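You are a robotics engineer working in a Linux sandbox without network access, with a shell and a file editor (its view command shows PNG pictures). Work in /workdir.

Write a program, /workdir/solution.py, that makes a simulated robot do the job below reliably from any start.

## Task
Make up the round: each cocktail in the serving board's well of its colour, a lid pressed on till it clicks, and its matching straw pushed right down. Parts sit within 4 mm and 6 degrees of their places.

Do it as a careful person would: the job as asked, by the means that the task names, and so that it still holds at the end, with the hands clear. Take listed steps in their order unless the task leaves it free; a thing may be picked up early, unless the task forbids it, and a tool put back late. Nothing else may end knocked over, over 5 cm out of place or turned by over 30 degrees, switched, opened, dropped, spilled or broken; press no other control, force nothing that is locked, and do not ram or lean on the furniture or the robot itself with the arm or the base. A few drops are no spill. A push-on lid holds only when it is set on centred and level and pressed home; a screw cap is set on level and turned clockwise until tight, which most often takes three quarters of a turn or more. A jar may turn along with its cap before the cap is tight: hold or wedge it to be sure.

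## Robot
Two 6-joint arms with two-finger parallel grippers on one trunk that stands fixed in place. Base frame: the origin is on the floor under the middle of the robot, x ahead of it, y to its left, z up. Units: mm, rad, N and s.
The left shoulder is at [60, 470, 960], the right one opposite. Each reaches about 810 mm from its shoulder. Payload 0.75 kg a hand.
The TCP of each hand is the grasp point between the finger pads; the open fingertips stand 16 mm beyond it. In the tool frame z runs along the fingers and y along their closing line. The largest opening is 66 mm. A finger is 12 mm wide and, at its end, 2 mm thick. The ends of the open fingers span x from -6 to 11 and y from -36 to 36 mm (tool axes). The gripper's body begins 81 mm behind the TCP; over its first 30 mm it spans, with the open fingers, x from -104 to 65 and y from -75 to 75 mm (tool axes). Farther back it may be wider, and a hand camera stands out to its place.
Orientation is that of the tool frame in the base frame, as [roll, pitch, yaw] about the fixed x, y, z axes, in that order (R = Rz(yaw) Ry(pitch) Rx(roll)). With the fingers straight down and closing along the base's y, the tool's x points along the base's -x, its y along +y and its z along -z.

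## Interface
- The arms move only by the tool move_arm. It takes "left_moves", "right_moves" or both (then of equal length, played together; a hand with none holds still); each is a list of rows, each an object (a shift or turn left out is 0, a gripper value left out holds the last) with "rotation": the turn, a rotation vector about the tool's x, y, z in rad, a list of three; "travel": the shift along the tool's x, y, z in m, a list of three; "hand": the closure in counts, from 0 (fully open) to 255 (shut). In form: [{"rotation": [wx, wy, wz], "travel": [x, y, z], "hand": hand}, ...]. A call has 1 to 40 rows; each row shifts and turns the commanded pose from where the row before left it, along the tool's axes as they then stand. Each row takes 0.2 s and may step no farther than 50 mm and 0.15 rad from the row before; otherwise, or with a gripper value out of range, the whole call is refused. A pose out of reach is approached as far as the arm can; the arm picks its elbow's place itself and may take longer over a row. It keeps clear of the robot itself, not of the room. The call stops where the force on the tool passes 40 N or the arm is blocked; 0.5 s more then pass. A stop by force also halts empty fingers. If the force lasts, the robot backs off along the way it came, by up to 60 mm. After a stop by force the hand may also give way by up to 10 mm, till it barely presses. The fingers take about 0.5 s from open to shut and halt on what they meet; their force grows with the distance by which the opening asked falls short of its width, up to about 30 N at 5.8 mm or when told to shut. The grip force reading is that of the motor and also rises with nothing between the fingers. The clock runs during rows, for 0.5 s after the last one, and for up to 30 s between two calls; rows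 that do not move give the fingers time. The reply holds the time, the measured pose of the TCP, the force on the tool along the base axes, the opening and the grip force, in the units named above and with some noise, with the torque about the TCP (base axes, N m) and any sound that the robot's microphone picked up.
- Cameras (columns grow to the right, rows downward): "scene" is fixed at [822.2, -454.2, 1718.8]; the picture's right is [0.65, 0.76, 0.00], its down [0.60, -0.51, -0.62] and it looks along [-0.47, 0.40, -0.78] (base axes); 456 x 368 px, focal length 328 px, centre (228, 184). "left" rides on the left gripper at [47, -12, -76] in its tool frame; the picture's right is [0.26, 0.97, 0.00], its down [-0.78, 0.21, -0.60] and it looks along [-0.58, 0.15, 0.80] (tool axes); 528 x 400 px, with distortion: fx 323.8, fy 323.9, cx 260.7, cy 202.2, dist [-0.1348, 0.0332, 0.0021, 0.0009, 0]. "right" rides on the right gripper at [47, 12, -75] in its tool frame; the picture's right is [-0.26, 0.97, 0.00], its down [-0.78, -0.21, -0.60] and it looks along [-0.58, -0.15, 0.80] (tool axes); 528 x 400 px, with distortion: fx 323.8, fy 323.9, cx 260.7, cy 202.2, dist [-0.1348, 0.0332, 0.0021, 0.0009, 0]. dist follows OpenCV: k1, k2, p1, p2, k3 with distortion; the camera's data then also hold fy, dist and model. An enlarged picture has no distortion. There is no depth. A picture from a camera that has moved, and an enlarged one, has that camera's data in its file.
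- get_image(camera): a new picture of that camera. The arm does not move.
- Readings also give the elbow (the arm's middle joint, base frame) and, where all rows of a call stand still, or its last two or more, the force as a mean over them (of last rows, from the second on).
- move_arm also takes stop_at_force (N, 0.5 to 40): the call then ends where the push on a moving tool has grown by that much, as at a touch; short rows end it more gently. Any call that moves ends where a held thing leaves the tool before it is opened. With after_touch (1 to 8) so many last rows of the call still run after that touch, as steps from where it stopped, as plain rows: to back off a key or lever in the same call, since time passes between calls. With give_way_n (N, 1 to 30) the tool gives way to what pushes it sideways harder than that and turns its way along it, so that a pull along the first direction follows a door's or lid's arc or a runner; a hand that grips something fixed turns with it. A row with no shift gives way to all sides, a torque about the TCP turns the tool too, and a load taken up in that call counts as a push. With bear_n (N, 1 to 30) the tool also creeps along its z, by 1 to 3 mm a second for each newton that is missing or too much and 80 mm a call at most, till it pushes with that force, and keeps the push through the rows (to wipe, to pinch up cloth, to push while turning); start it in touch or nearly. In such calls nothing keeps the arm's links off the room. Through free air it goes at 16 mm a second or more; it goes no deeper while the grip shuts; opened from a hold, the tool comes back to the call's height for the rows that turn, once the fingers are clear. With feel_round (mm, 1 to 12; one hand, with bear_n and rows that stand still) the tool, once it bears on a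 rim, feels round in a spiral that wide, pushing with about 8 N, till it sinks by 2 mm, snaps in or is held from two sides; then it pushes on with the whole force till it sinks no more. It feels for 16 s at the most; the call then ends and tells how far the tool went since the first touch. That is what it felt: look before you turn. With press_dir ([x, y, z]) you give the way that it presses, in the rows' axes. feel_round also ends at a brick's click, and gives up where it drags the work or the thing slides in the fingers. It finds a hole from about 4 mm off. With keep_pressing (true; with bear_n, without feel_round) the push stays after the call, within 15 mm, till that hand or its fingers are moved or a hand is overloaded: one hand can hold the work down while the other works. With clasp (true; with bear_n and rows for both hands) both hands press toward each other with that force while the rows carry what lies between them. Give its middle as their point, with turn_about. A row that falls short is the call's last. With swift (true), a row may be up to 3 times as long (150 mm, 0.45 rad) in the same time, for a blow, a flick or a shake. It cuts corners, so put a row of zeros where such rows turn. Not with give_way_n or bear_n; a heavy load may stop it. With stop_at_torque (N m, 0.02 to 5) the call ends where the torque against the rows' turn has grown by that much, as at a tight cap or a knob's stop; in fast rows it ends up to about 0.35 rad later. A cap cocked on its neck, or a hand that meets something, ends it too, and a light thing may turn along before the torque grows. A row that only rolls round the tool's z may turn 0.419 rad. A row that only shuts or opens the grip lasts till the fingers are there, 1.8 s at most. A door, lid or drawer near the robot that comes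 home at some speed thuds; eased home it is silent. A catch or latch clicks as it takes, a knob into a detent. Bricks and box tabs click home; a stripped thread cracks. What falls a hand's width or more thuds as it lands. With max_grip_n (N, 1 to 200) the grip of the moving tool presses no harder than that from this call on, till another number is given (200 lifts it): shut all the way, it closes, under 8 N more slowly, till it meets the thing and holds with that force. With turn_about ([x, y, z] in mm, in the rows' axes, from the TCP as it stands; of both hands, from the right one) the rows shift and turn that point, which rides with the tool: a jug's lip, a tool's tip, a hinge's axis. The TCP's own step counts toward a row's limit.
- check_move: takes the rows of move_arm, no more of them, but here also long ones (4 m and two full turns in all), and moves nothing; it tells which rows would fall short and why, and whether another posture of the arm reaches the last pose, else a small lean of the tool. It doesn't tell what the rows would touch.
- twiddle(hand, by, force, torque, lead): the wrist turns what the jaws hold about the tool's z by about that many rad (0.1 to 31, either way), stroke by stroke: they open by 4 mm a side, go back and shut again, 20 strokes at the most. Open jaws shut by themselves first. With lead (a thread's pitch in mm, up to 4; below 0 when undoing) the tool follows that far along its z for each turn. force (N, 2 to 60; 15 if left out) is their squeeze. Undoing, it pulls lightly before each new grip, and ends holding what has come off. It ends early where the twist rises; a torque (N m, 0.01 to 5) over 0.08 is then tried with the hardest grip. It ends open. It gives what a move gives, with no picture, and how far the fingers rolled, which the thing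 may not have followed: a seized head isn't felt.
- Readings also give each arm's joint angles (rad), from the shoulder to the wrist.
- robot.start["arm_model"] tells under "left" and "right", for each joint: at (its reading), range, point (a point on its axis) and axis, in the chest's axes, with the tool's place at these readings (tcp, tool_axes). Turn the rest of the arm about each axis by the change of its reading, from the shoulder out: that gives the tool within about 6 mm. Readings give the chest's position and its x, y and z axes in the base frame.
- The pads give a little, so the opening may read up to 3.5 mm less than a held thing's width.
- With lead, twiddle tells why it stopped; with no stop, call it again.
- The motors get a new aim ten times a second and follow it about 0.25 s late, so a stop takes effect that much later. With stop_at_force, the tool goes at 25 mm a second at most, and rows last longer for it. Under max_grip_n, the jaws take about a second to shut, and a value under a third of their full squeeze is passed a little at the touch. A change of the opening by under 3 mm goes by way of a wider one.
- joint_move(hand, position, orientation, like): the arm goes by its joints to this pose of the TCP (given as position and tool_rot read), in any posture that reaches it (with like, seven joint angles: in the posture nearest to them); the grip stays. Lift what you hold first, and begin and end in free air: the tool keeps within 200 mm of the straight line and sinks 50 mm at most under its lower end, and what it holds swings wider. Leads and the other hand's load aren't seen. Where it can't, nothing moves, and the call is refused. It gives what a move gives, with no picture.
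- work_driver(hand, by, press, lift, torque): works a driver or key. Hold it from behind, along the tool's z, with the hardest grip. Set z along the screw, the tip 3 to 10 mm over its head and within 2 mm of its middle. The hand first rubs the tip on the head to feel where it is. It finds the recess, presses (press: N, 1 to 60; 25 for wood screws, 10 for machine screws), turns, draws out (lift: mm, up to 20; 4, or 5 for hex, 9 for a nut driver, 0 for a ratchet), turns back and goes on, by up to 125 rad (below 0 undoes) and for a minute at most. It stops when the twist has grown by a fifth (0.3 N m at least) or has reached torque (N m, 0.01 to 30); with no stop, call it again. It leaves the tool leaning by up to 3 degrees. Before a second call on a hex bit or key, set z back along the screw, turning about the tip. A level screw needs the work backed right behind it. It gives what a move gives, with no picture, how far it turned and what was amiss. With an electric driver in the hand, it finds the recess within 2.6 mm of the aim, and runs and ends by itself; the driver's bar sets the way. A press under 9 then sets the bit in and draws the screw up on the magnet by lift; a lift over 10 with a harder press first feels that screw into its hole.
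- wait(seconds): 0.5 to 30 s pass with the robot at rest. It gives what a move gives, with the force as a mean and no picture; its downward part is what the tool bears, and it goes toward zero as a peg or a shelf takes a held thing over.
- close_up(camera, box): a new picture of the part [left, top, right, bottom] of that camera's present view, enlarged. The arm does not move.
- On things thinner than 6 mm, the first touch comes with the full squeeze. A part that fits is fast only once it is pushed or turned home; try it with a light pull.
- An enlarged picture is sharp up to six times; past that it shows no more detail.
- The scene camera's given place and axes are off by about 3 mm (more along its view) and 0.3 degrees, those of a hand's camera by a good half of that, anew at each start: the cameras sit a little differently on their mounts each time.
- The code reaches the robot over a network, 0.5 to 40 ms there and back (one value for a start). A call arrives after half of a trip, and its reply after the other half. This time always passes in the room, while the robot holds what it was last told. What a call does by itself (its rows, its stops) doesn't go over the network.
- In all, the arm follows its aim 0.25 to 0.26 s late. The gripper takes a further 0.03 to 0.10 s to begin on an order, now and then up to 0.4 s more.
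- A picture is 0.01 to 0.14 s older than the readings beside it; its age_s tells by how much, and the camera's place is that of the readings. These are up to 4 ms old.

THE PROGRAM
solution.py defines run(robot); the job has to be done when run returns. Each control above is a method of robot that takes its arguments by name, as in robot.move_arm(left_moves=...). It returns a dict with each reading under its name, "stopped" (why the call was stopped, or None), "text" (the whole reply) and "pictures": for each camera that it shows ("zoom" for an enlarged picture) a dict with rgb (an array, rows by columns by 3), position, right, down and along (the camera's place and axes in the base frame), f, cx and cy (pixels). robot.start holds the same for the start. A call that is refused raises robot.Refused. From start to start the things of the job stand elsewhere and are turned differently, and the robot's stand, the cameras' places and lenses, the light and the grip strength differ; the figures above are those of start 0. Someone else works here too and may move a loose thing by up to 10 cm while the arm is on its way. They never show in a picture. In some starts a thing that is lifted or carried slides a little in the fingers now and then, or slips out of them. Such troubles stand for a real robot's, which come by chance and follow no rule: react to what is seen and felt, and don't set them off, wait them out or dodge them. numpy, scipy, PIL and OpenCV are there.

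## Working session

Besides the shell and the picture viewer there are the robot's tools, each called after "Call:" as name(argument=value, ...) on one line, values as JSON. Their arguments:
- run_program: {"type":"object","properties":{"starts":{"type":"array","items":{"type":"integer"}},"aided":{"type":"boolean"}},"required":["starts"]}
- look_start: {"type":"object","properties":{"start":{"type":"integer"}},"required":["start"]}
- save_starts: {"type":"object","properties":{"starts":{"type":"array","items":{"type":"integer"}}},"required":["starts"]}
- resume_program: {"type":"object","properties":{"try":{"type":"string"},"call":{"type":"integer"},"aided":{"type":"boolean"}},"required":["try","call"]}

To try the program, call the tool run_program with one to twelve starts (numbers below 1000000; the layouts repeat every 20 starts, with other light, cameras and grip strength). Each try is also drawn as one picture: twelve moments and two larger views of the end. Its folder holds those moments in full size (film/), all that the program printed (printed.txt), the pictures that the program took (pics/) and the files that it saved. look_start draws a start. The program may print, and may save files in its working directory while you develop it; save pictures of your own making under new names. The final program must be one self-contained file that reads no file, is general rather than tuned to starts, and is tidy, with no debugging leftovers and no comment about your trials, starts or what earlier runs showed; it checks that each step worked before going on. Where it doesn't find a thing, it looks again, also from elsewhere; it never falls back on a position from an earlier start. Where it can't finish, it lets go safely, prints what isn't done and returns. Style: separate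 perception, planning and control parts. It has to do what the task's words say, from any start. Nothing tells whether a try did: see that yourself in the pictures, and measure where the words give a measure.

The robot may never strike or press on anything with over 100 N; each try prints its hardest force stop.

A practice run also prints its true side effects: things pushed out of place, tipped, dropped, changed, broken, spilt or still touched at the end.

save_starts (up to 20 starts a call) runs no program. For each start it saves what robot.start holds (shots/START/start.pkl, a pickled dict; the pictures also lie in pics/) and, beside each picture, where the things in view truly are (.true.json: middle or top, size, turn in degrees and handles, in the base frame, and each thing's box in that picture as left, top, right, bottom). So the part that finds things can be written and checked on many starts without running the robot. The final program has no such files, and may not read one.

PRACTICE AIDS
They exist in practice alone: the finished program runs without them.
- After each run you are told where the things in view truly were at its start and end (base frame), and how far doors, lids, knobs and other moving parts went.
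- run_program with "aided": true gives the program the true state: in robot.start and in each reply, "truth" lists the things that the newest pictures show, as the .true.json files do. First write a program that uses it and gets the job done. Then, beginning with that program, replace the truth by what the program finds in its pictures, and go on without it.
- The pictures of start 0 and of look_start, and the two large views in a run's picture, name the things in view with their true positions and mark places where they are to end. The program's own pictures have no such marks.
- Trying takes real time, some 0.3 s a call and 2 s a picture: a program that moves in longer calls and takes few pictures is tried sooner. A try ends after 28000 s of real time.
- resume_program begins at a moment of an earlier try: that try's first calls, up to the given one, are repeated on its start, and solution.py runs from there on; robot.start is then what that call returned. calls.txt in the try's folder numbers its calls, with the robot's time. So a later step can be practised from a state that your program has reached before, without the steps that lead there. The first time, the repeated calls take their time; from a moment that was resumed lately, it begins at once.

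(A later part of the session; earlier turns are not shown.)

```bash
cd /workdir; ls; wc -l src/*.py dev/*.py; cat dev/build.sh dev/mk.sh; cat src/a_head.py
```

```text
dev
pics
runs
shots
solution.py
src
src_v1
start0
view
   184 src/a_head.py
   558 src/b_vision.py
   140 src/c_hand.py
   267 src/d_find.py
   349 src/f_plan.py
   108 src/g_control.py
   337 src/h_job.py
    16 dev/cal.py
    28 dev/cal2.py
    74 dev/debug.py
    46 dev/explib.py
    38 dev/fing.py
    13 dev/j.py
    15 dev/j2.py
     8 dev/j3.py
    29 dev/kin.py
    14 dev/m.py
   105 dev/mock.py
     9 dev/mont.py
    32 dev/p1.py
    25 dev/p2.py
    82 dev/p3.py
    65 dev/p3base.py
    23 dev/p4.py
    26 dev/pl.py
    28 dev/probe1.py
    28 dev/probe2.py
    17 dev/reach.py
    22 dev/rect.py
    62 dev/shape.py
  1943 dev/sol.py
    16 dev/sv.py
     8 dev/t.py
    13 dev/top.py
    35 dev/util.py
  4763 total
#!/bin/bash
cd /workdir; cat src/[a-z]_*.py > dev/sol.py
#!/bin/bash
cd /workdir; dev/build.sh; cat dev/sol.py dev/debug.py > solution.py; cd /tmp; python -c "import sys;sys.path.insert(0,'/workdir');import solution"; date
"""Make up a round of cocktails: cups into their wells, lids pressed on, straws pushed down.

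The file has four parts: geometry, perception, planning and control; the job at the end
ties them together. Lengths are in mm, angles in rad, all in the base frame.
"""
import itertools
import math
from collections import Counter
from dataclasses import dataclass, replace

import cv2
import numpy as np
from scipy.linalg import block_diag
from scipy.spatial.distance import cdist
from scipy.spatial.transform import Rotation

# ======================================================================================
# Geometry
# ======================================================================================

UP = np.array([0.0, 0.0, 1.0])
DEG = math.pi / 180
SIDES = ("left", "right")

TABLE_Z = 850.0
BOARD_SIZE = (344.0, 100.0, 28.0)
WELL_PITCH, WELL_OFFSET, WELL_RADIUS, WELL_FLOOR = 86.1, 11.2, 25.5, 6.0
LABEL_SIZE, LABEL_OFFSET, LABEL_RISE = (64.3, 22.3), -33.8, 0.6
CUP_HEIGHT, CUP_RIM_RADIUS, CUP_FOOT_RADIUS = 78.0, 30.4, 22.5
DRINK_FLOOR, DRINK_LEVEL, DRINK_RADII = 2.5, 58.5, (21.3, 26.8)
LID_RADIUS, LID_SKIRT, LID_HEIGHT, SPOUT_RADIUS, SPOUT_MOUTH = 34.0, 9.1, 24.3, 9.15, 6.4
STRAW_LENGTH, STRAW_RADIUS = 140.0, 4.0
LID_HOME, STRAW_HOME = 72.3, 4.0  # heights of their feet above the cup's foot
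STAND_SIZE, STAND_PITCH, STAND_FLOOR = (144.0, 44.0, 40.0), 34.0, 6.0

FULL_GAP = 66.0
# Corners of the open finger on the tool's +y side, from its back over the tip to its front.
FINGER_CORNERS = ((14.7, 46.1, -14.0), (8.15, 33.4, 17.2), (-1.75, 33.0, 16.0), (-17.45, 37.15, -30.0))
# Cuts across a finger: z, the least and the greatest x, and its thickness.
FINGER_SLICES = ((14, -3, 9, 3), (10, -4, 10, 5), (4, -6, 11, 8), (-3, -8, 13, 11), (-12, -12, 15, 15),
                 (-24, -16, 18, 21), (-39, -20, 21, 26), (-57, -26, 26, 28))


def unit(v):
    v = np.asarray(v, float)
    return v / np.maximum(np.linalg.norm(v, axis=-1, keepdims=True), 1e-12)


def norm(v):
    return float(np.linalg.norm(v))


def rotation(vector):
    return cv2.Rodrigues(np.asarray(vector, float))[0]


def rotation_vector(matrix):
    return Rotation.from_matrix(matrix).as_rotvec()


def turn_between(a, b):
    """The rotation vector of the shortest turn that takes direction a to direction b."""
    cross = np.cross(unit(a), unit(b))
    return unit(cross) * math.atan2(norm(cross), float(unit(a) @ unit(b)))


def heading(angle):
    return np.array([math.cos(angle), math.sin(angle), 0.0])


def bearing(v):
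    return math.atan2(v[1], v[0])


def flat(v):
    return np.asarray(v, float) * [1, 1, 0]


class Pose:
    """A rigid placement: where a frame's origin is and how its axes lie."""

    def __init__(self, pos, rot=None):
        self.pos = np.array(pos, float)
        self.rot = np.eye(3) if rot is None else np.array(rot, float)

    def __matmul__(self, other):
        return Pose(self.apply(other.pos), self.rot @ other.rot)

    def apply(self, points):
        return np.asarray(points, float) @ self.rot.T + self.pos

    def local(self, points):
        return (np.asarray(points, float) - self.pos) @ self.rot

    def inverse(self):
        return Pose(-self.rot.T @ self.pos, self.rot.T)

    def moved(self, shift=(0, 0, 0), turn=(0, 0, 0), about=None):
        """This pose turned about a point (its own origin by default), then shifted."""
        about = self.pos if about is None else np.asarray(about, float)
        spin = rotation(turn)
        return Pose(about + spin @ (self.pos - about) + shift, spin @ self.rot)

    def step_to(self, other):
        """The shift and the turn, as six numbers, that take this pose to the other."""
        return np.r_[other.pos - self.pos, rotation_vector(other.rot @ self.rot.T)]

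    @property
    def axis(self):
        return self.rot[:, 2]

    @property
    def lean(self):
        return math.acos(min(1.0, max(-1.0, self.rot[2, 2])))

    def toward(self, other, share):
        step = self.step_to(other) * share
        return self.moved(step[:3], step[3:])


def skew(v):
    return np.cross(np.eye(3), v)


def hand_axes(azimuth, tilt):
    """Tool axes whose fingers point down, raised by the tilt toward the azimuth, and close level."""
    return rotation(UP * azimuth) @ rotation([0, math.pi - tilt, 0])


def azimuth_of(tool):
    return bearing(np.cross(tool.rot[:, 1], UP))


def first(option):
    return option[0]


class Linkage:
    """The geometry of an arm: waist, shoulder, elbow, and a wrist that rolls, bends and rolls."""

    AXES = np.eye(3)[[2, 1, 1, 2, 1, 2]]

    def __init__(self, start, side):
        model = start["arm_model"][side]
        shoulder, elbow, wrist = np.array(model["point"])[[1, 3, 5]]
        chest = Pose(start["chest position"], Rotation.from_matrix(np.transpose(start["chest axes"])).as_matrix())
        self.base = chest @ Pose(shoulder)
        self.upper, self.fore, self.hand = norm(elbow - shoulder), norm(wrist - elbow), norm(model["tcp"] - wrist)
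        self.limits = np.delete(model["range"], 2, 0)
        crank = turn_between(UP, elbow - shoulder) @ model["axis"][1] - model["at"][1]
        self.limits[1:3] += [[crank], [-crank]]

    def frames(self, joints):
        """The frame at the far end of each joint's link; the last is the tool's."""
        frames = [self.base]
        for axis, angle, length in zip(self.AXES, joints, (0, self.upper, self.fore, 0, self.hand, 0)):
            turn = rotation(axis * angle)
            frames.append(frames[-1] @ Pose(turn[:, 2] * length, turn))
        return frames[1:]

    def tool(self, joints):
        return self.frames(joints)[-1]

    def jacobian(self, joints):
        frames = self.frames(joints)
        axes = np.array([frame.rot @ axis for frame, axis in zip(frames, self.AXES)])
        pivots = np.array([frame.pos for frame in [self.base] + frames[:-1]])
        return np.hstack([np.cross(axes, frames[-1].pos - pivots), axes]).T

    def spare_reach(self, pose):
        return self.upper + self.fore - norm(pose.pos - self.hand * pose.axis - self.base.pos)

    def joints(self, pose):
        """The joint angles for a tool pose, with the elbow up and the wrist bent forward."""
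        local = self.base.inverse() @ pose
        wrist = local.pos - self.hand * local.axis
        elbow = math.acos(np.clip((wrist @ wrist - self.upper ** 2 - self.fore ** 2)
                                  / (2 * self.upper * self.fore), -1, 1))
        shoulder = (math.atan2(norm(wrist[:2]), wrist[2])
                    - math.atan2(self.fore * math.sin(elbow), self.upper + self.fore * math.cos(elbow)))
        rest = (rotation(UP * bearing(wrist)) @ rotation([0, shoulder + elbow, 0])).T @ local.rot
        return np.array([bearing(wrist), shoulder, elbow, bearing(rest[:, 2]),
                         math.acos(np.clip(rest[2, 2], -1, 1)), math.atan2(rest[2, 1], -rest[2, 0])])
```

```bash
cd /workdir; cat src/b_vision.py
```

```text
# ======================================================================================
# Perception: pictures, shapes and the fitting of one to the other
# ======================================================================================

# Lab chroma (a, b) of the four drinks, their labels and straws, and of the wood.
CHROMA = {"purple": (30.0, -36.0), "red": (42.0, 20.0), "yellow": (4.0, 48.0), "teal": (-28.0, -2.0)}
WOOD = (10.0, 24.0)
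COLOURS = tuple(CHROMA)


def slack(shift=0.0, rise=None, lean=0.0, spin=None):
    """A pose's covariance from the spreads of its level shift, height, lean and turn about the vertical."""
    rise, spin = shift if rise is None else rise, lean if spin is None else spin
    return np.diag(np.maximum([shift, shift, rise, lean, lean, spin], [1e-3] * 3 + [1e-5] * 3) ** 2)


class Mount:
    """Anything whose pose a fit may adjust. It may ride on another; it turns about its pivot."""

    def __init__(self, pose, pivot=(0, 0, 0)):
        self.carrier = None
        self.seat = pose
        self.pivot = np.array(pivot, float)
        self.looseness = self.doubt = slack()

    @property
    def pose(self):
        return self.placed(self.seat)

    @pose.setter
    def pose(self, pose):
        self.seat = self.carrier.pose.inverse() @ pose if self.carrier else pose

    @property
    def middle(self):
        return self.pose.apply(self.pivot)

    def placed(self, seat):
        return self.carrier.pose @ seat if self.carrier else seat

    def put(self, pose, carrier, looseness):
        """Gives it a pose, a carrier (or None) to move with from now on, and that pose's covariance."""
        self.carrier = carrier
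        self.pose = pose
        self.looseness = self.doubt = looseness

    def learn(self, doubt):
        """Takes over the doubt that a fit has left; some of the looseness always remains."""
        self.doubt = doubt + 0.05 * self.looseness

    def rides_on(self, mount):
        return mount is self or (self.carrier is not None and self.carrier.rides_on(mount))


class View:
    """A picture whose camera rides on a mount (a hand, or the scene camera's bracket)."""

    def __init__(self, picture, mount, read_pose):
        axes = np.column_stack([picture[k] for k in ("right", "down", "along")])
        camera = Pose(picture["position"], Rotation.from_matrix(axes).as_matrix())
        self.mount = mount
        self.offset = read_pose.inverse() @ camera
        self.focal = np.array([picture["f"], picture.get("fy", picture["f"])], float)
        self.centre = np.array([picture["cx"], picture["cy"]], float)
        self.dist = picture.get("dist")
        self.rgb = np.ascontiguousarray(picture["rgb"])
        self.size = np.array(self.rgb.shape[1::-1], float)
        self.lab = cv2.cvtColor(self.rgb.astype(np.float32) / 255, cv2.COLOR_RGB2LAB)
        self.screen = np.full(self.rgb.shape[:2], np.inf, np.float32)
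        self._slopes = {}
        self._tints = {}

    @property
    def camera(self):
        return self.mount.pose @ self.offset

    def project(self, points):
        """Pixels of base-frame points; those behind or far beside the camera land far outside."""
        local = self.camera.local(points)
        plane = local[..., :2] / np.maximum(local[..., 2:], 1e-3)
        wild = (np.abs(plane).max(-1) > 1.6) | (local[..., 2] < 15)
        plane = np.where(wild[..., None], 1.6, plane)
        if self.dist is not None:
            k1, k2, p1, p2, k3 = self.dist
            x, y = plane[..., 0], plane[..., 1]
            r2 = x * x + y * y
            gain = 1 + r2 * (k1 + r2 * (k2 + r2 * k3))
            plane = np.stack([x * gain + 2 * p1 * x * y + p2 * (r2 + 2 * x * x),
                              y * gain + p1 * (r2 + 2 * y * y) + 2 * p2 * x * y], -1)
        return np.where(wild[..., None], -1e4, plane * self.focal + self.centre)

    def shows(self, pixels, margin=2.0):
        return np.all((pixels > margin) & (pixels < self.size - margin), -1)

    def cover(self, balls):
        """Notes how far away balls (x, y, z, radius) of the arms are, where they are in the picture."""
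        balls = balls[np.argsort(-self.camera.local(balls[:, :3])[:, 2])]
        local, depth = self.camera.local(balls[:, :3]), np.full_like(self.screen, np.inf)
        turn = np.linspace(0, 2 * math.pi, 16, endpoint=False)[:, None]
        for ball, centre in zip(balls, local):
            if centre[2] > 15 and norm(centre) > 1.2 * ball[3]:
                across = unit(np.cross(centre, [0, 1, 0]))
                circle = np.cos(turn) * across + np.sin(turn) * np.cross(unit(centre), across)
                outline = self.project(self.camera.apply(centre + ball[3] * circle))
                outline = outline[outline[:, 0] > -1e4]
                if len(outline) > 2:
                    cv2.fillConvexPoly(depth, outline.round().astype(np.int32), centre[2] - ball[3])
        self.screen = np.minimum(self.screen, depth)

    def screened(self, points):
        """Which points are hidden behind an arm."""
        column, row = np.clip(self.project(points), 0, self.size - 1).astype(int).reshape(-1, 2).T
        return self.camera.local(points)[..., 2].ravel() > self.screen[row, column]

    def scale(self, point):
        """Pixels per millimetre at a point."""
        return self.focal[0] / np.maximum(self.camera.local(point)[..., 2], 15.0)

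    def sample(self, image, pixels):
        """Bilinear samples of an image of this view, for pixels of shape (n, m, 2)."""
        return cv2.remap(image, (pixels - 0.5).astype(np.float32), None, cv2.INTER_LINEAR,
                         borderMode=cv2.BORDER_CONSTANT)

    def slopes(self, blur):
        """The picture's Lab gradients across and down, as the height of a sharp step."""
        if blur not in self._slopes:
            soft = cv2.GaussianBlur(self.lab, (0, 0), blur)
            gain = 2.5 * math.hypot(blur, 0.9) / 8
            self._slopes[blur] = [cv2.Sobel(soft, -1, *d, scale=gain) for d in ((1, 0), (0, 1))]
        return self._slopes[blur]

    def tint(self, colour):
        """How surely each pixel has one of the drinks' colours, or that of wood: 0 to 1."""
        if colour not in self._tints:
            soft = cv2.GaussianBlur(self.lab, (0, 0), 0.7)
            light, chroma = soft[..., 0], soft[..., 1] + 1j * soft[..., 2]
            wanted = complex(*CHROMA.get(colour, WOOD))
            off = np.abs(np.angle(chroma / wanted)) / DEG
            vivid = np.abs(chroma) / (light + 16)
            wide, least = {"purple": (24, 0.30), "red": (24, 0.30), "teal": (45, 0.13),
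                           "yellow": (12, 0.33), "wood": (16, 0.24)}[colour]
            sure = np.clip((wide - off) / 6 + 0.5, 0, 1) * np.clip((vivid / least - 1) * 3 + 0.5, 0, 1)
            self._tints[colour] = (sure * (light > 7)).astype(np.float32)
        return self._tints[colour]


class Edges:
    """Sample points along a shape's edges.

    contrast: the change of Lab colour expected on crossing toward `inward` (zeros: any change);
    band: half the width of a line that has an edge on either side (0: a single edge).
    """

    FIELDS = ("points", "along", "inward", "contrast", "band")

    def __init__(self, points, along, inward, contrast=(0, 0, 0), band=0.0):
        self.points = np.asarray(points, float)
        self.along, self.inward, self.contrast = (
            np.broadcast_to(np.asarray(v, float), self.points.shape) for v in (along, inward, contrast))
        self.band = np.broadcast_to(np.asarray(band, float), len(self.points))

    def __len__(self):
        return len(self.points)

    def pick(self, keep):
        return Edges(*(getattr(self, f)[keep] for f in self.FIELDS))

    def placed(self, pose):
        return Edges(pose.apply(self.points), self.along @ pose.rot.T, self.inward @ pose.rot.T,
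                     self.contrast, self.band)

    @classmethod
    def join(cls, parts):
        return cls(*(np.concatenate([getattr(p, f) for p in parts]) for f in cls.FIELDS))


def toward(chroma, background=(0.0, 0.0)):
    return unit([0.0, chroma[0] - background[0], chroma[1] - background[1]])


def ring(radius, z, count, centre=(0, 0), middle=0.0, spread=math.pi, **look):
    """Edge samples on a level circle, or on its arc within `spread` of the bearing `middle`."""
    angle = middle + spread * ((np.arange(count) + 0.5) * 2 / count - 1)
    out = np.column_stack([np.cos(angle), np.sin(angle), np.zeros(count)])
    return Edges(out * radius + [centre[0], centre[1], z], np.cross(UP, out), -out, **look)


def segment(a, b, count, inward, **look):
    a, b = np.asarray(a, float), np.asarray(b, float)
    share = (np.arange(count)[:, None] + 0.5) / count
    return Edges(a + share * (b - a), unit(b - a), inward, **look)


def rectangle(centre, size, z, spacing, **look):
    corners = [np.array([centre[0] + sx * size[0] / 2, centre[1] + sy * size[1] / 2, z])
               for sx, sy in ((-1, -1), (1, -1), (1, 1), (-1, 1))]
    return Edges.join([segment(a, b, max(2, round(norm(b - a) / spacing)), np.cross(UP, unit(b - a)), **look)
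                       for a, b in zip(corners, corners[1:] + corners[:1])])


def flanks(eye, radii, heights, count, **look):
    """The two outlines that an upright cone shows to an eye."""
    slope = (radii[1] - radii[0]) / (heights[1] - heights[0])
    at_eye = radii[0] + slope * (eye[2] - heights[0])
    swing = math.acos(np.clip(at_eye / max(norm(eye[:2]), 1e-6), -1, 1))
    outs = [heading(bearing(eye) + side * swing) for side in (-1, 1)]
    return Edges.join([segment(out * radii[0] + UP * heights[0], out * radii[1] + UP * heights[1],
                               count, -out, **look) for out in outs])


def cone_hides(points, eye, radii, heights):
    """Which points an upright cone hides from an eye; all in the cone's own frame."""
    ray = eye - points
    climb = np.where(np.abs(ray[:, 2]) < 1e-6, 1e-6, ray[:, 2])
    ends = np.sort((np.array(heights)[:, None] - points[:, 2]) / climb, 0)
    first, last = np.maximum(ends[0], 0), np.minimum(ends[1], 1)
    nearest = -(points[:, :2] * ray[:, :2]).sum(1) / np.maximum((ray[:, :2] ** 2).sum(1), 1e-9)
    hidden = np.zeros(len(points), bool)
    for share in (np.clip(nearest, first, last), first, last):
        at = points + share[:, None] * ray
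        hidden |= np.hypot(at[:, 0], at[:, 1]) < np.interp(at[:, 2], heights, radii)
    return hidden & (first < last)


def box_hides(points, eye, size):
    ray = eye - points
    ray = np.where(np.abs(ray) < 1e-6, 1e-6, ray)
    low = (np.array([-size[0] / 2, -size[1] / 2, 0]) + 0.3 - points) / ray
    high = (np.array([size[0] / 2, size[1] / 2, size[2]]) - 0.3 - points) / ray
    return np.maximum(np.minimum(low, high).max(1), 0) < np.minimum(np.maximum(low, high).min(1), 1)


def balls_hide(points, eye, balls):
    """Which points are hidden by balls, given as rows of x, y, z and radius."""
    ray = eye - points
    to_ball = balls[None, :, :3] - points[:, None]
    share = np.clip(np.einsum("nbk,nk->nb", to_ball, ray) / (ray ** 2).sum(1)[:, None], 0, 1)
    miss = np.linalg.norm(to_ball - share[..., None] * ray[:, None], axis=-1)
    return (miss < balls[:, 3]).any(1)


class Thing(Mount):
    """A thing of the job. Its origin is in the middle of its foot and its z runs up through it.

    Its bulk is a block or upright cones (radii, heights); the `clear` cones hide nothing.
    """

    cones = ()
    block = None
    clear = ()

    def __init__(self, pose, colour=None):
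        super().__init__(pose)
        self.colour = colour

    def __str__(self):
        return " ".join(filter(None, (self.colour, type(self).__name__.lower())))

    def outline(self, eye):
        """The edges that an eye may see; both in the thing's own frame."""
        raise NotImplementedError

    def hides(self, points, eye, margin):
        points, eye = self.pose.local(points), self.pose.local(eye)
        hidden = box_hides(points, eye, self.block) if self.block else np.zeros(len(points), bool)
        for radii, heights in self.cones:
            hidden |= cone_hides(points, eye, np.add(radii, margin), np.add(heights, (-margin, margin)))
        return hidden

    @property
    def height(self):
        return self.block[2] if self.block else max(heights[1] for _, heights in self.cones + self.clear)

    @property
    def balls(self):
        """Balls that fill a round thing, in its own frame."""
        rims = [(ring(radius - 4, z, 1 if radius < 5 else 12).points)
                for radii, heights in self.cones + self.clear
                for z in np.linspace(heights[0] + 4, heights[1] - 4, 1 + int(np.ptp(heights) / 10))
                for radius in [np.interp(z, heights, radii)]]
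        return np.column_stack([np.vstack(rims), np.full(sum(map(len, rims)), 4.0)])

    def distance(self, points):
        """How far points are from the thing's bulk; negative inside it."""
        points = self.pose.local(points)
        beyond = [np.abs(points - UP * self.block[2] / 2) - np.divide(self.block, 2)] if self.block else []
        for radii, heights in self.cones + self.clear:
            beyond.append(np.column_stack([
                np.hypot(points[:, 0], points[:, 1]) - np.interp(points[:, 2], heights, radii),
                np.maximum(heights[0] - points[:, 2], points[:, 2] - heights[1])]))
        return np.min([np.linalg.norm(np.maximum(b, 0), axis=1) + np.minimum(b.max(1), 0) for b in beyond], 0)


class Board(Thing):
    """The serving board: x runs along its row of wells, the labels lie on its -y side."""

    block = BOARD_SIZE
    SLOTS = (np.arange(4) - 1.5) * WELL_PITCH

    def __init__(self, pose, order=COLOURS):
        super().__init__(pose)
        self.arrange(order)

    def arrange(self, order):
        """Sets the colours of the wells, in their order along x."""
        self.order = tuple(order)
        top = BOARD_SIZE[2]
        parts = [rectangle((0, 0), BOARD_SIZE, top, 12.0, contrast=toward(WOOD))]
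        for x, colour in zip(self.SLOTS, self.order):
            parts.append(rectangle((x, LABEL_OFFSET), LABEL_SIZE, top + LABEL_RISE, 6.0,
                                   contrast=toward(CHROMA[colour], WOOD)))
            parts.append(ring(WELL_RADIUS, top, 24, (x, WELL_OFFSET)))
        self.edges = Edges.join(parts)

    def outline(self, eye):
        outer = np.abs(np.abs(self.edges.points[:, :2]) - np.array(BOARD_SIZE[:2]) / 2).min(1) < 0.1
        facing = ((eye - self.edges.points) * self.edges.inward).sum(1) < 0
        contrast = np.where((outer & facing)[:, None], [1.0, 0, 0], self.edges.contrast)
        return Edges(self.edges.points, self.edges.along, self.edges.inward, contrast)

    def well(self, colour):
        """The middle of a well's floor, in the board's frame."""
        return np.array([self.SLOTS[self.order.index(colour)], WELL_OFFSET, WELL_FLOOR])


class Stand(Thing):
    """The straws' stand: x runs along its row of holes."""

    block = STAND_SIZE
    SLOTS = (np.arange(4) - 1.5) * STAND_PITCH

    def outline(self, eye):
        top = rectangle((0, 0), STAND_SIZE, STAND_SIZE[2], 6.0, contrast=toward(WOOD))
        foot = rectangle((0, 0), STAND_SIZE, 0.0, 6.0, contrast=toward(WOOD))
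        facing = ((eye - top.points) * top.inward).sum(1) < 0
        top.contrast = np.where(facing[:, None], 0.0, top.contrast)
        foot.inward = np.broadcast_to(UP, foot.points.shape)
        return Edges.join([top, foot.pick(facing)])


class Cup(Thing):
    cones = (((CUP_FOOT_RADIUS - 1.5, DRINK_RADII[1]), (DRINK_FLOOR, DRINK_LEVEL)),)
    clear = (((CUP_FOOT_RADIUS, CUP_RIM_RADIUS), (0.0, CUP_HEIGHT)),)

    def outline(self, eye):
        look = {"contrast": toward(CHROMA[self.colour])}
        near = bearing(eye)
        foot = ring(DRINK_RADII[0], DRINK_FLOOR, 12, middle=near, spread=1.1, **look)
        foot.inward = foot.inward + UP
        return Edges.join([
            ring(CUP_RIM_RADIUS - 1, CUP_HEIGHT - 1, 72, band=1.15),
            ring(DRINK_RADII[1], DRINK_LEVEL, 16, middle=near + math.pi, spread=1.3, **look),
            flanks(eye, DRINK_RADII, (DRINK_FLOOR, DRINK_LEVEL), 14, **look), foot])


class Lid(Thing):
    cones = (((LID_RADIUS,) * 2, (0.0, LID_SKIRT)), ((SPOUT_RADIUS,) * 2, (LID_SKIRT, LID_HEIGHT)))

    def outline(self, eye):
        near = bearing(eye)
        return Edges.join([
            ring(LID_RADIUS, LID_SKIRT, 64),
            ring(LID_RADIUS, 0.0, 20, middle=near, spread=1.3),
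            flanks(eye, (LID_RADIUS,) * 2, (1.0, LID_SKIRT - 1), 2),
            ring(SPOUT_RADIUS, LID_HEIGHT, 16),
            ring(SPOUT_MOUTH, LID_HEIGHT, 16, contrast=(-1, 0, 0)),
            ring(SPOUT_RADIUS, LID_SKIRT, 8, middle=near, spread=1.3),
            flanks(eye, (SPOUT_RADIUS,) * 2, (LID_SKIRT + 1, LID_HEIGHT - 1), 4)])


class Straw(Thing):
    cones = (((STRAW_RADIUS,) * 2, (0.0, STRAW_LENGTH)),)

    def outline(self, eye):
        look = {"contrast": toward(CHROMA[self.colour])}
        near = bearing(eye)
        foot = ring(STRAW_RADIUS, 0.0, 7, middle=near + math.pi * (eye[2] < 0), spread=1.0, **look)
        top = ring(STRAW_RADIUS, STRAW_LENGTH, 7, middle=near + math.pi * (eye[2] > STRAW_LENGTH),
                   spread=1.0, **look)
        foot.inward, top.inward = np.broadcast_to(UP, (7, 3)), np.broadcast_to(-UP, (7, 3))
        return Edges.join([flanks(eye, (STRAW_RADIUS,) * 2, (2.0, STRAW_LENGTH - 2), 36, **look), foot, top])


class Fingers(Thing):
    """A hand's open fingers, in its tool frame."""

    def outline(self, eye):
        parts = []
        for flip in ((1, 1, 1), (1, -1, 1)):
            corners = np.multiply(FINGER_CORNERS, flip)
            inward = np.multiply(((-1, 0, 0), (0, 0, -1), (0, 1, 0)), flip)
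            parts += [segment(*line, contrast=(-1, 0, 0)) for line in zip(corners, corners[1:], (20, 10, 24), inward)]
        return Edges.join(parts)


class Sight:
    """The edges of one thing that one view should show, and their search in the picture."""

    def __init__(self, view, thing, blockers):
        self.view, self.thing = view, thing
        eye = view.camera.pos
        edges = thing.outline(thing.pose.local(eye)).placed(thing.pose)
        edges = edges.pick(view.shows(view.project(edges.points), 3))
        hidden = thing.hides(edges.points, eye, -0.5) | view.screened(edges.points)
        for other in blockers:
            if other is not thing and not hidden.all():
                hidden |= other.hides(edges.points, eye, 1.0)
        self.edges = edges.pick(~hidden)
        self.pixels = view.project(self.edges.points)
        self.tangent = unit(view.project(self.edges.points + 0.05 * self.edges.along) - self.pixels)
        normal = self.tangent[:, ::-1] * [1, -1]
        inward = view.project(self.edges.points + 0.05 * self.edges.inward) - self.pixels
        self.normal = normal * np.where((normal * inward).sum(1) < 0, -1, 1)[:, None]
        self.scale = view.scale(self.edges.points)
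        self.band = self.edges.band * self.scale

    def strength(self, pixels, blur):
        """How strong an edge of the expected kind there is at pixels (samples, tries, 2)."""
        across, down = self.view.slopes(blur)
        known = self.edges.contrast.any(1)[:, None]

        def step(at):
            gx, gy = self.view.sample(across, at), self.view.sample(down, at)
            change = gx * self.normal[:, None, :1] + gy * self.normal[:, None, 1:]
            along = gx * self.tangent[:, None, :1] + gy * self.tangent[:, None, 1:]
            weights = np.array([1.0, 0.6, 0.6])
            height = np.where(known, (change * self.edges.contrast[:, None]).sum(-1),
                              np.linalg.norm(change * weights, axis=-1))
            return np.maximum(height - 0.6 * np.linalg.norm(along * weights, axis=-1), 0)

        if not self.band.any():
            return step(pixels)
        apart = np.where(self.band > 0, np.maximum(self.band, 1.1 * blur + 0.3), 0)
        apart = (self.normal * apart[:, None])[:, None]
        return np.sqrt(step(pixels - apart) * step(pixels + apart))

    def measure(self, reach):
        """For each sample, how far along its normal the edge lies, and how clear that edge is."""
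        blur = 0.8 if reach < 5 else 1.3
        reach = round(2 * reach) / 2
        offsets = np.arange(-reach - 0.5, reach + 0.6, 0.5)
        line = self.pixels[:, None] + offsets[None, :, None] * self.normal[:, None]
        profile = sum(self.strength(line + k * self.tangent[:, None], blur) for k in (-1.2, 0, 1.2)) / 3
        before, at, after = profile[:, :-2], profile[:, 1:-1], profile[:, 2:]
        clarity = np.where((at > before) & (at >= after), at ** 2 / (at ** 2 + 3.0 ** 2), 0)
        best = (clarity * at ** 0.3 * np.exp(-0.5 * (offsets[1:-1] / (0.6 * reach)) ** 2)).argmax(1)
        index = np.arange(len(best)), best
        bend = np.minimum(before[index] - 2 * at[index] + after[index], -1e-6)
        between = np.clip(0.5 * (before[index] - after[index]) / bend, -1, 1)
        return offsets[1:-1][best] + 0.5 * between, clarity[index]

    def scan(self, radius):
        """Shifts in the picture within a radius, and how many samples each lays on an edge."""
        stride = 1.0 if radius <= 10 else 1.5 if radius <= 24 else 3.0
        line = np.arange(-(radius // stride), radius // stride + 1) * stride
        shifts = np.stack(np.meshgrid(line, line), -1).reshape(-1, 2)
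        shifts = shifts[np.linalg.norm(shifts, axis=1) <= radius]
        strength = self.strength(self.pixels[:, None] + shifts[None], 1.3 if stride < 2 else 2.0)
        nearness = 1 - 0.15 * (np.linalg.norm(shifts, axis=1) / radius) ** 2
        return shifts, (strength / (strength + 5.0)).sum(0) * nearness

    def measure_whole(self, reach):
        """Like measure, but with the outline shifted as one piece."""
        shifts, score = self.scan(reach)
        clarity = (score.max() - np.median(score)) / max(len(self.edges), 30)
        return self.normal @ shifts[score.argmax()], np.full(len(self.edges), 3 * clarity ** 2)

    def gradient(self, mount):
        """How the samples move along their normals as a mount shifts and turns."""
        sign = int(self.thing.rides_on(mount)) - int(self.view.mount.rides_on(mount))
        if not sign:
            return np.zeros((len(self.edges), 6))
        pull = np.column_stack([((self.view.project(self.edges.points + 0.01 * e) - self.pixels)
                                 * self.normal).sum(1) / 0.01 for e in np.eye(3)])
        return sign * np.hstack([pull, np.cross(self.edges.points - mount.middle, pull)])


class Fit:
    """Adjusts the poses of things and cameras until the things' edges lie on those pictured."""

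    def __init__(self, views, things, free, blockers=()):
        self.views, self.things, self.free = list(views), list(things), dict(free)
        self.blockers = self.things + [b for b in blockers if b not in self.things]
        self.prior = {mount: mount.seat for mount in self.free}
        self.doubt = dict(self.free)

    def sights(self, views=None, things=None):
        sights = [Sight(view, thing, self.blockers)
                  for view in views or self.views for thing in things or self.things]
        return [s for s in sights if len(s.edges)]

    def undo(self):
        for mount, seat in self.prior.items():
            mount.seat = seat

    def keep(self):
        for mount, doubt in self.doubt.items():
            mount.learn(doubt)

    def drift(self, mount):
        """How far the fit has shifted and turned a mount on its carrier."""
        before = mount.placed(self.prior[mount])
        return np.r_[mount.middle - before.apply(mount.pivot), before.step_to(mount.pose)[3:]]

    def refine(self, searches=(), reaches=(2.5, 1.8, 1.2, 0.8, 0.6)):
        """Seeks whole outlines within each of the searches, then single edges within each reach (mm)."""
        for search in searches:
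            self.adjust(Sight.measure_whole, search)
        for reach in reaches:
            self.adjust(Sight.measure, reach)
        return self

    def adjust(self, measure, reach):
        """One round of measuring the edges and of robust least squares."""
        mounts = list(self.free)
        stiffness = block_diag(*(np.linalg.inv(self.free[m]) for m in mounts))
        table = [np.zeros((0, len(stiffness) + 3))]
        for sight in self.sights():
            pixels = float(np.clip(reach * np.median(sight.scale), 2.0, 60.0))
            miss, clarity = measure(sight, pixels)
            weight = clarity / (0.7 ** 2 + (0.25 * sight.scale) ** 2)
            table.append(np.column_stack([*map(sight.gradient, mounts), miss, weight, np.full(len(miss), pixels)]))
        table = np.vstack(table)
        rows, (misses, weights, widths) = table[:, :-3], table[:, -3:].T
        drift = np.concatenate([self.drift(m) for m in mounts])
        step = np.zeros(len(stiffness))
        for share in (1.0, 0.5, 0.3, 0.3):
            trust = weights / (1 + ((misses - rows @ step) / (share * widths)) ** 2) ** 2
            doubt = np.linalg.inv((rows.T * trust) @ rows + stiffness)
            step = doubt @ ((rows.T * trust) @ misses - stiffness @ drift)
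        for i, mount in enumerate(mounts):
            own = slice(6 * i, 6 * i + 6)
            mount.pose = mount.pose.moved(step[own][:3], step[own][3:], mount.middle)
            self.doubt[mount] = doubt[own, own]

    def match(self, things=None, views=None):
        """The share of the expected edge samples that the pictures bear out, and their number."""
        found = [np.zeros(0)]
        for sight in self.sights(views, things):
            miss, clarity = sight.measure(3)
            found.append((np.abs(miss) < 1.0 + 0.2 * np.minimum(sight.scale, 5)) & (clarity > 0.3))
        found = np.concatenate(found)
        return (float(found.mean()) if len(found) else 0.0), len(found)

    def aim(self, view, radius, rolls):
        """Coarse search: swings the view's mount until the things are roughly in place."""
        start, camera, tries = view.mount.pose, view.camera, [(0.0, view.mount.pose)]
        for roll in rolls:
            rolled = view.mount.pose = start.moved(turn=camera.axis * roll, about=camera.pos)
            sights = self.sights([view])
            if sights:
                shifts, scores = zip(*(sight.scan(radius) for sight in sights))
                score = sum(scores) / max(sum(len(sight.edges) for sight in sights), 20)
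                across, down = shifts[0][score.argmax()]
                swing = view.camera.rot @ [down, -across, 0] / view.focal[0]
                tries.append((score.max(), rolled.moved(turn=swing, about=camera.pos)))
        view.mount.pose = max(tries, key=lambda t: t[0])[1]
        return self
```

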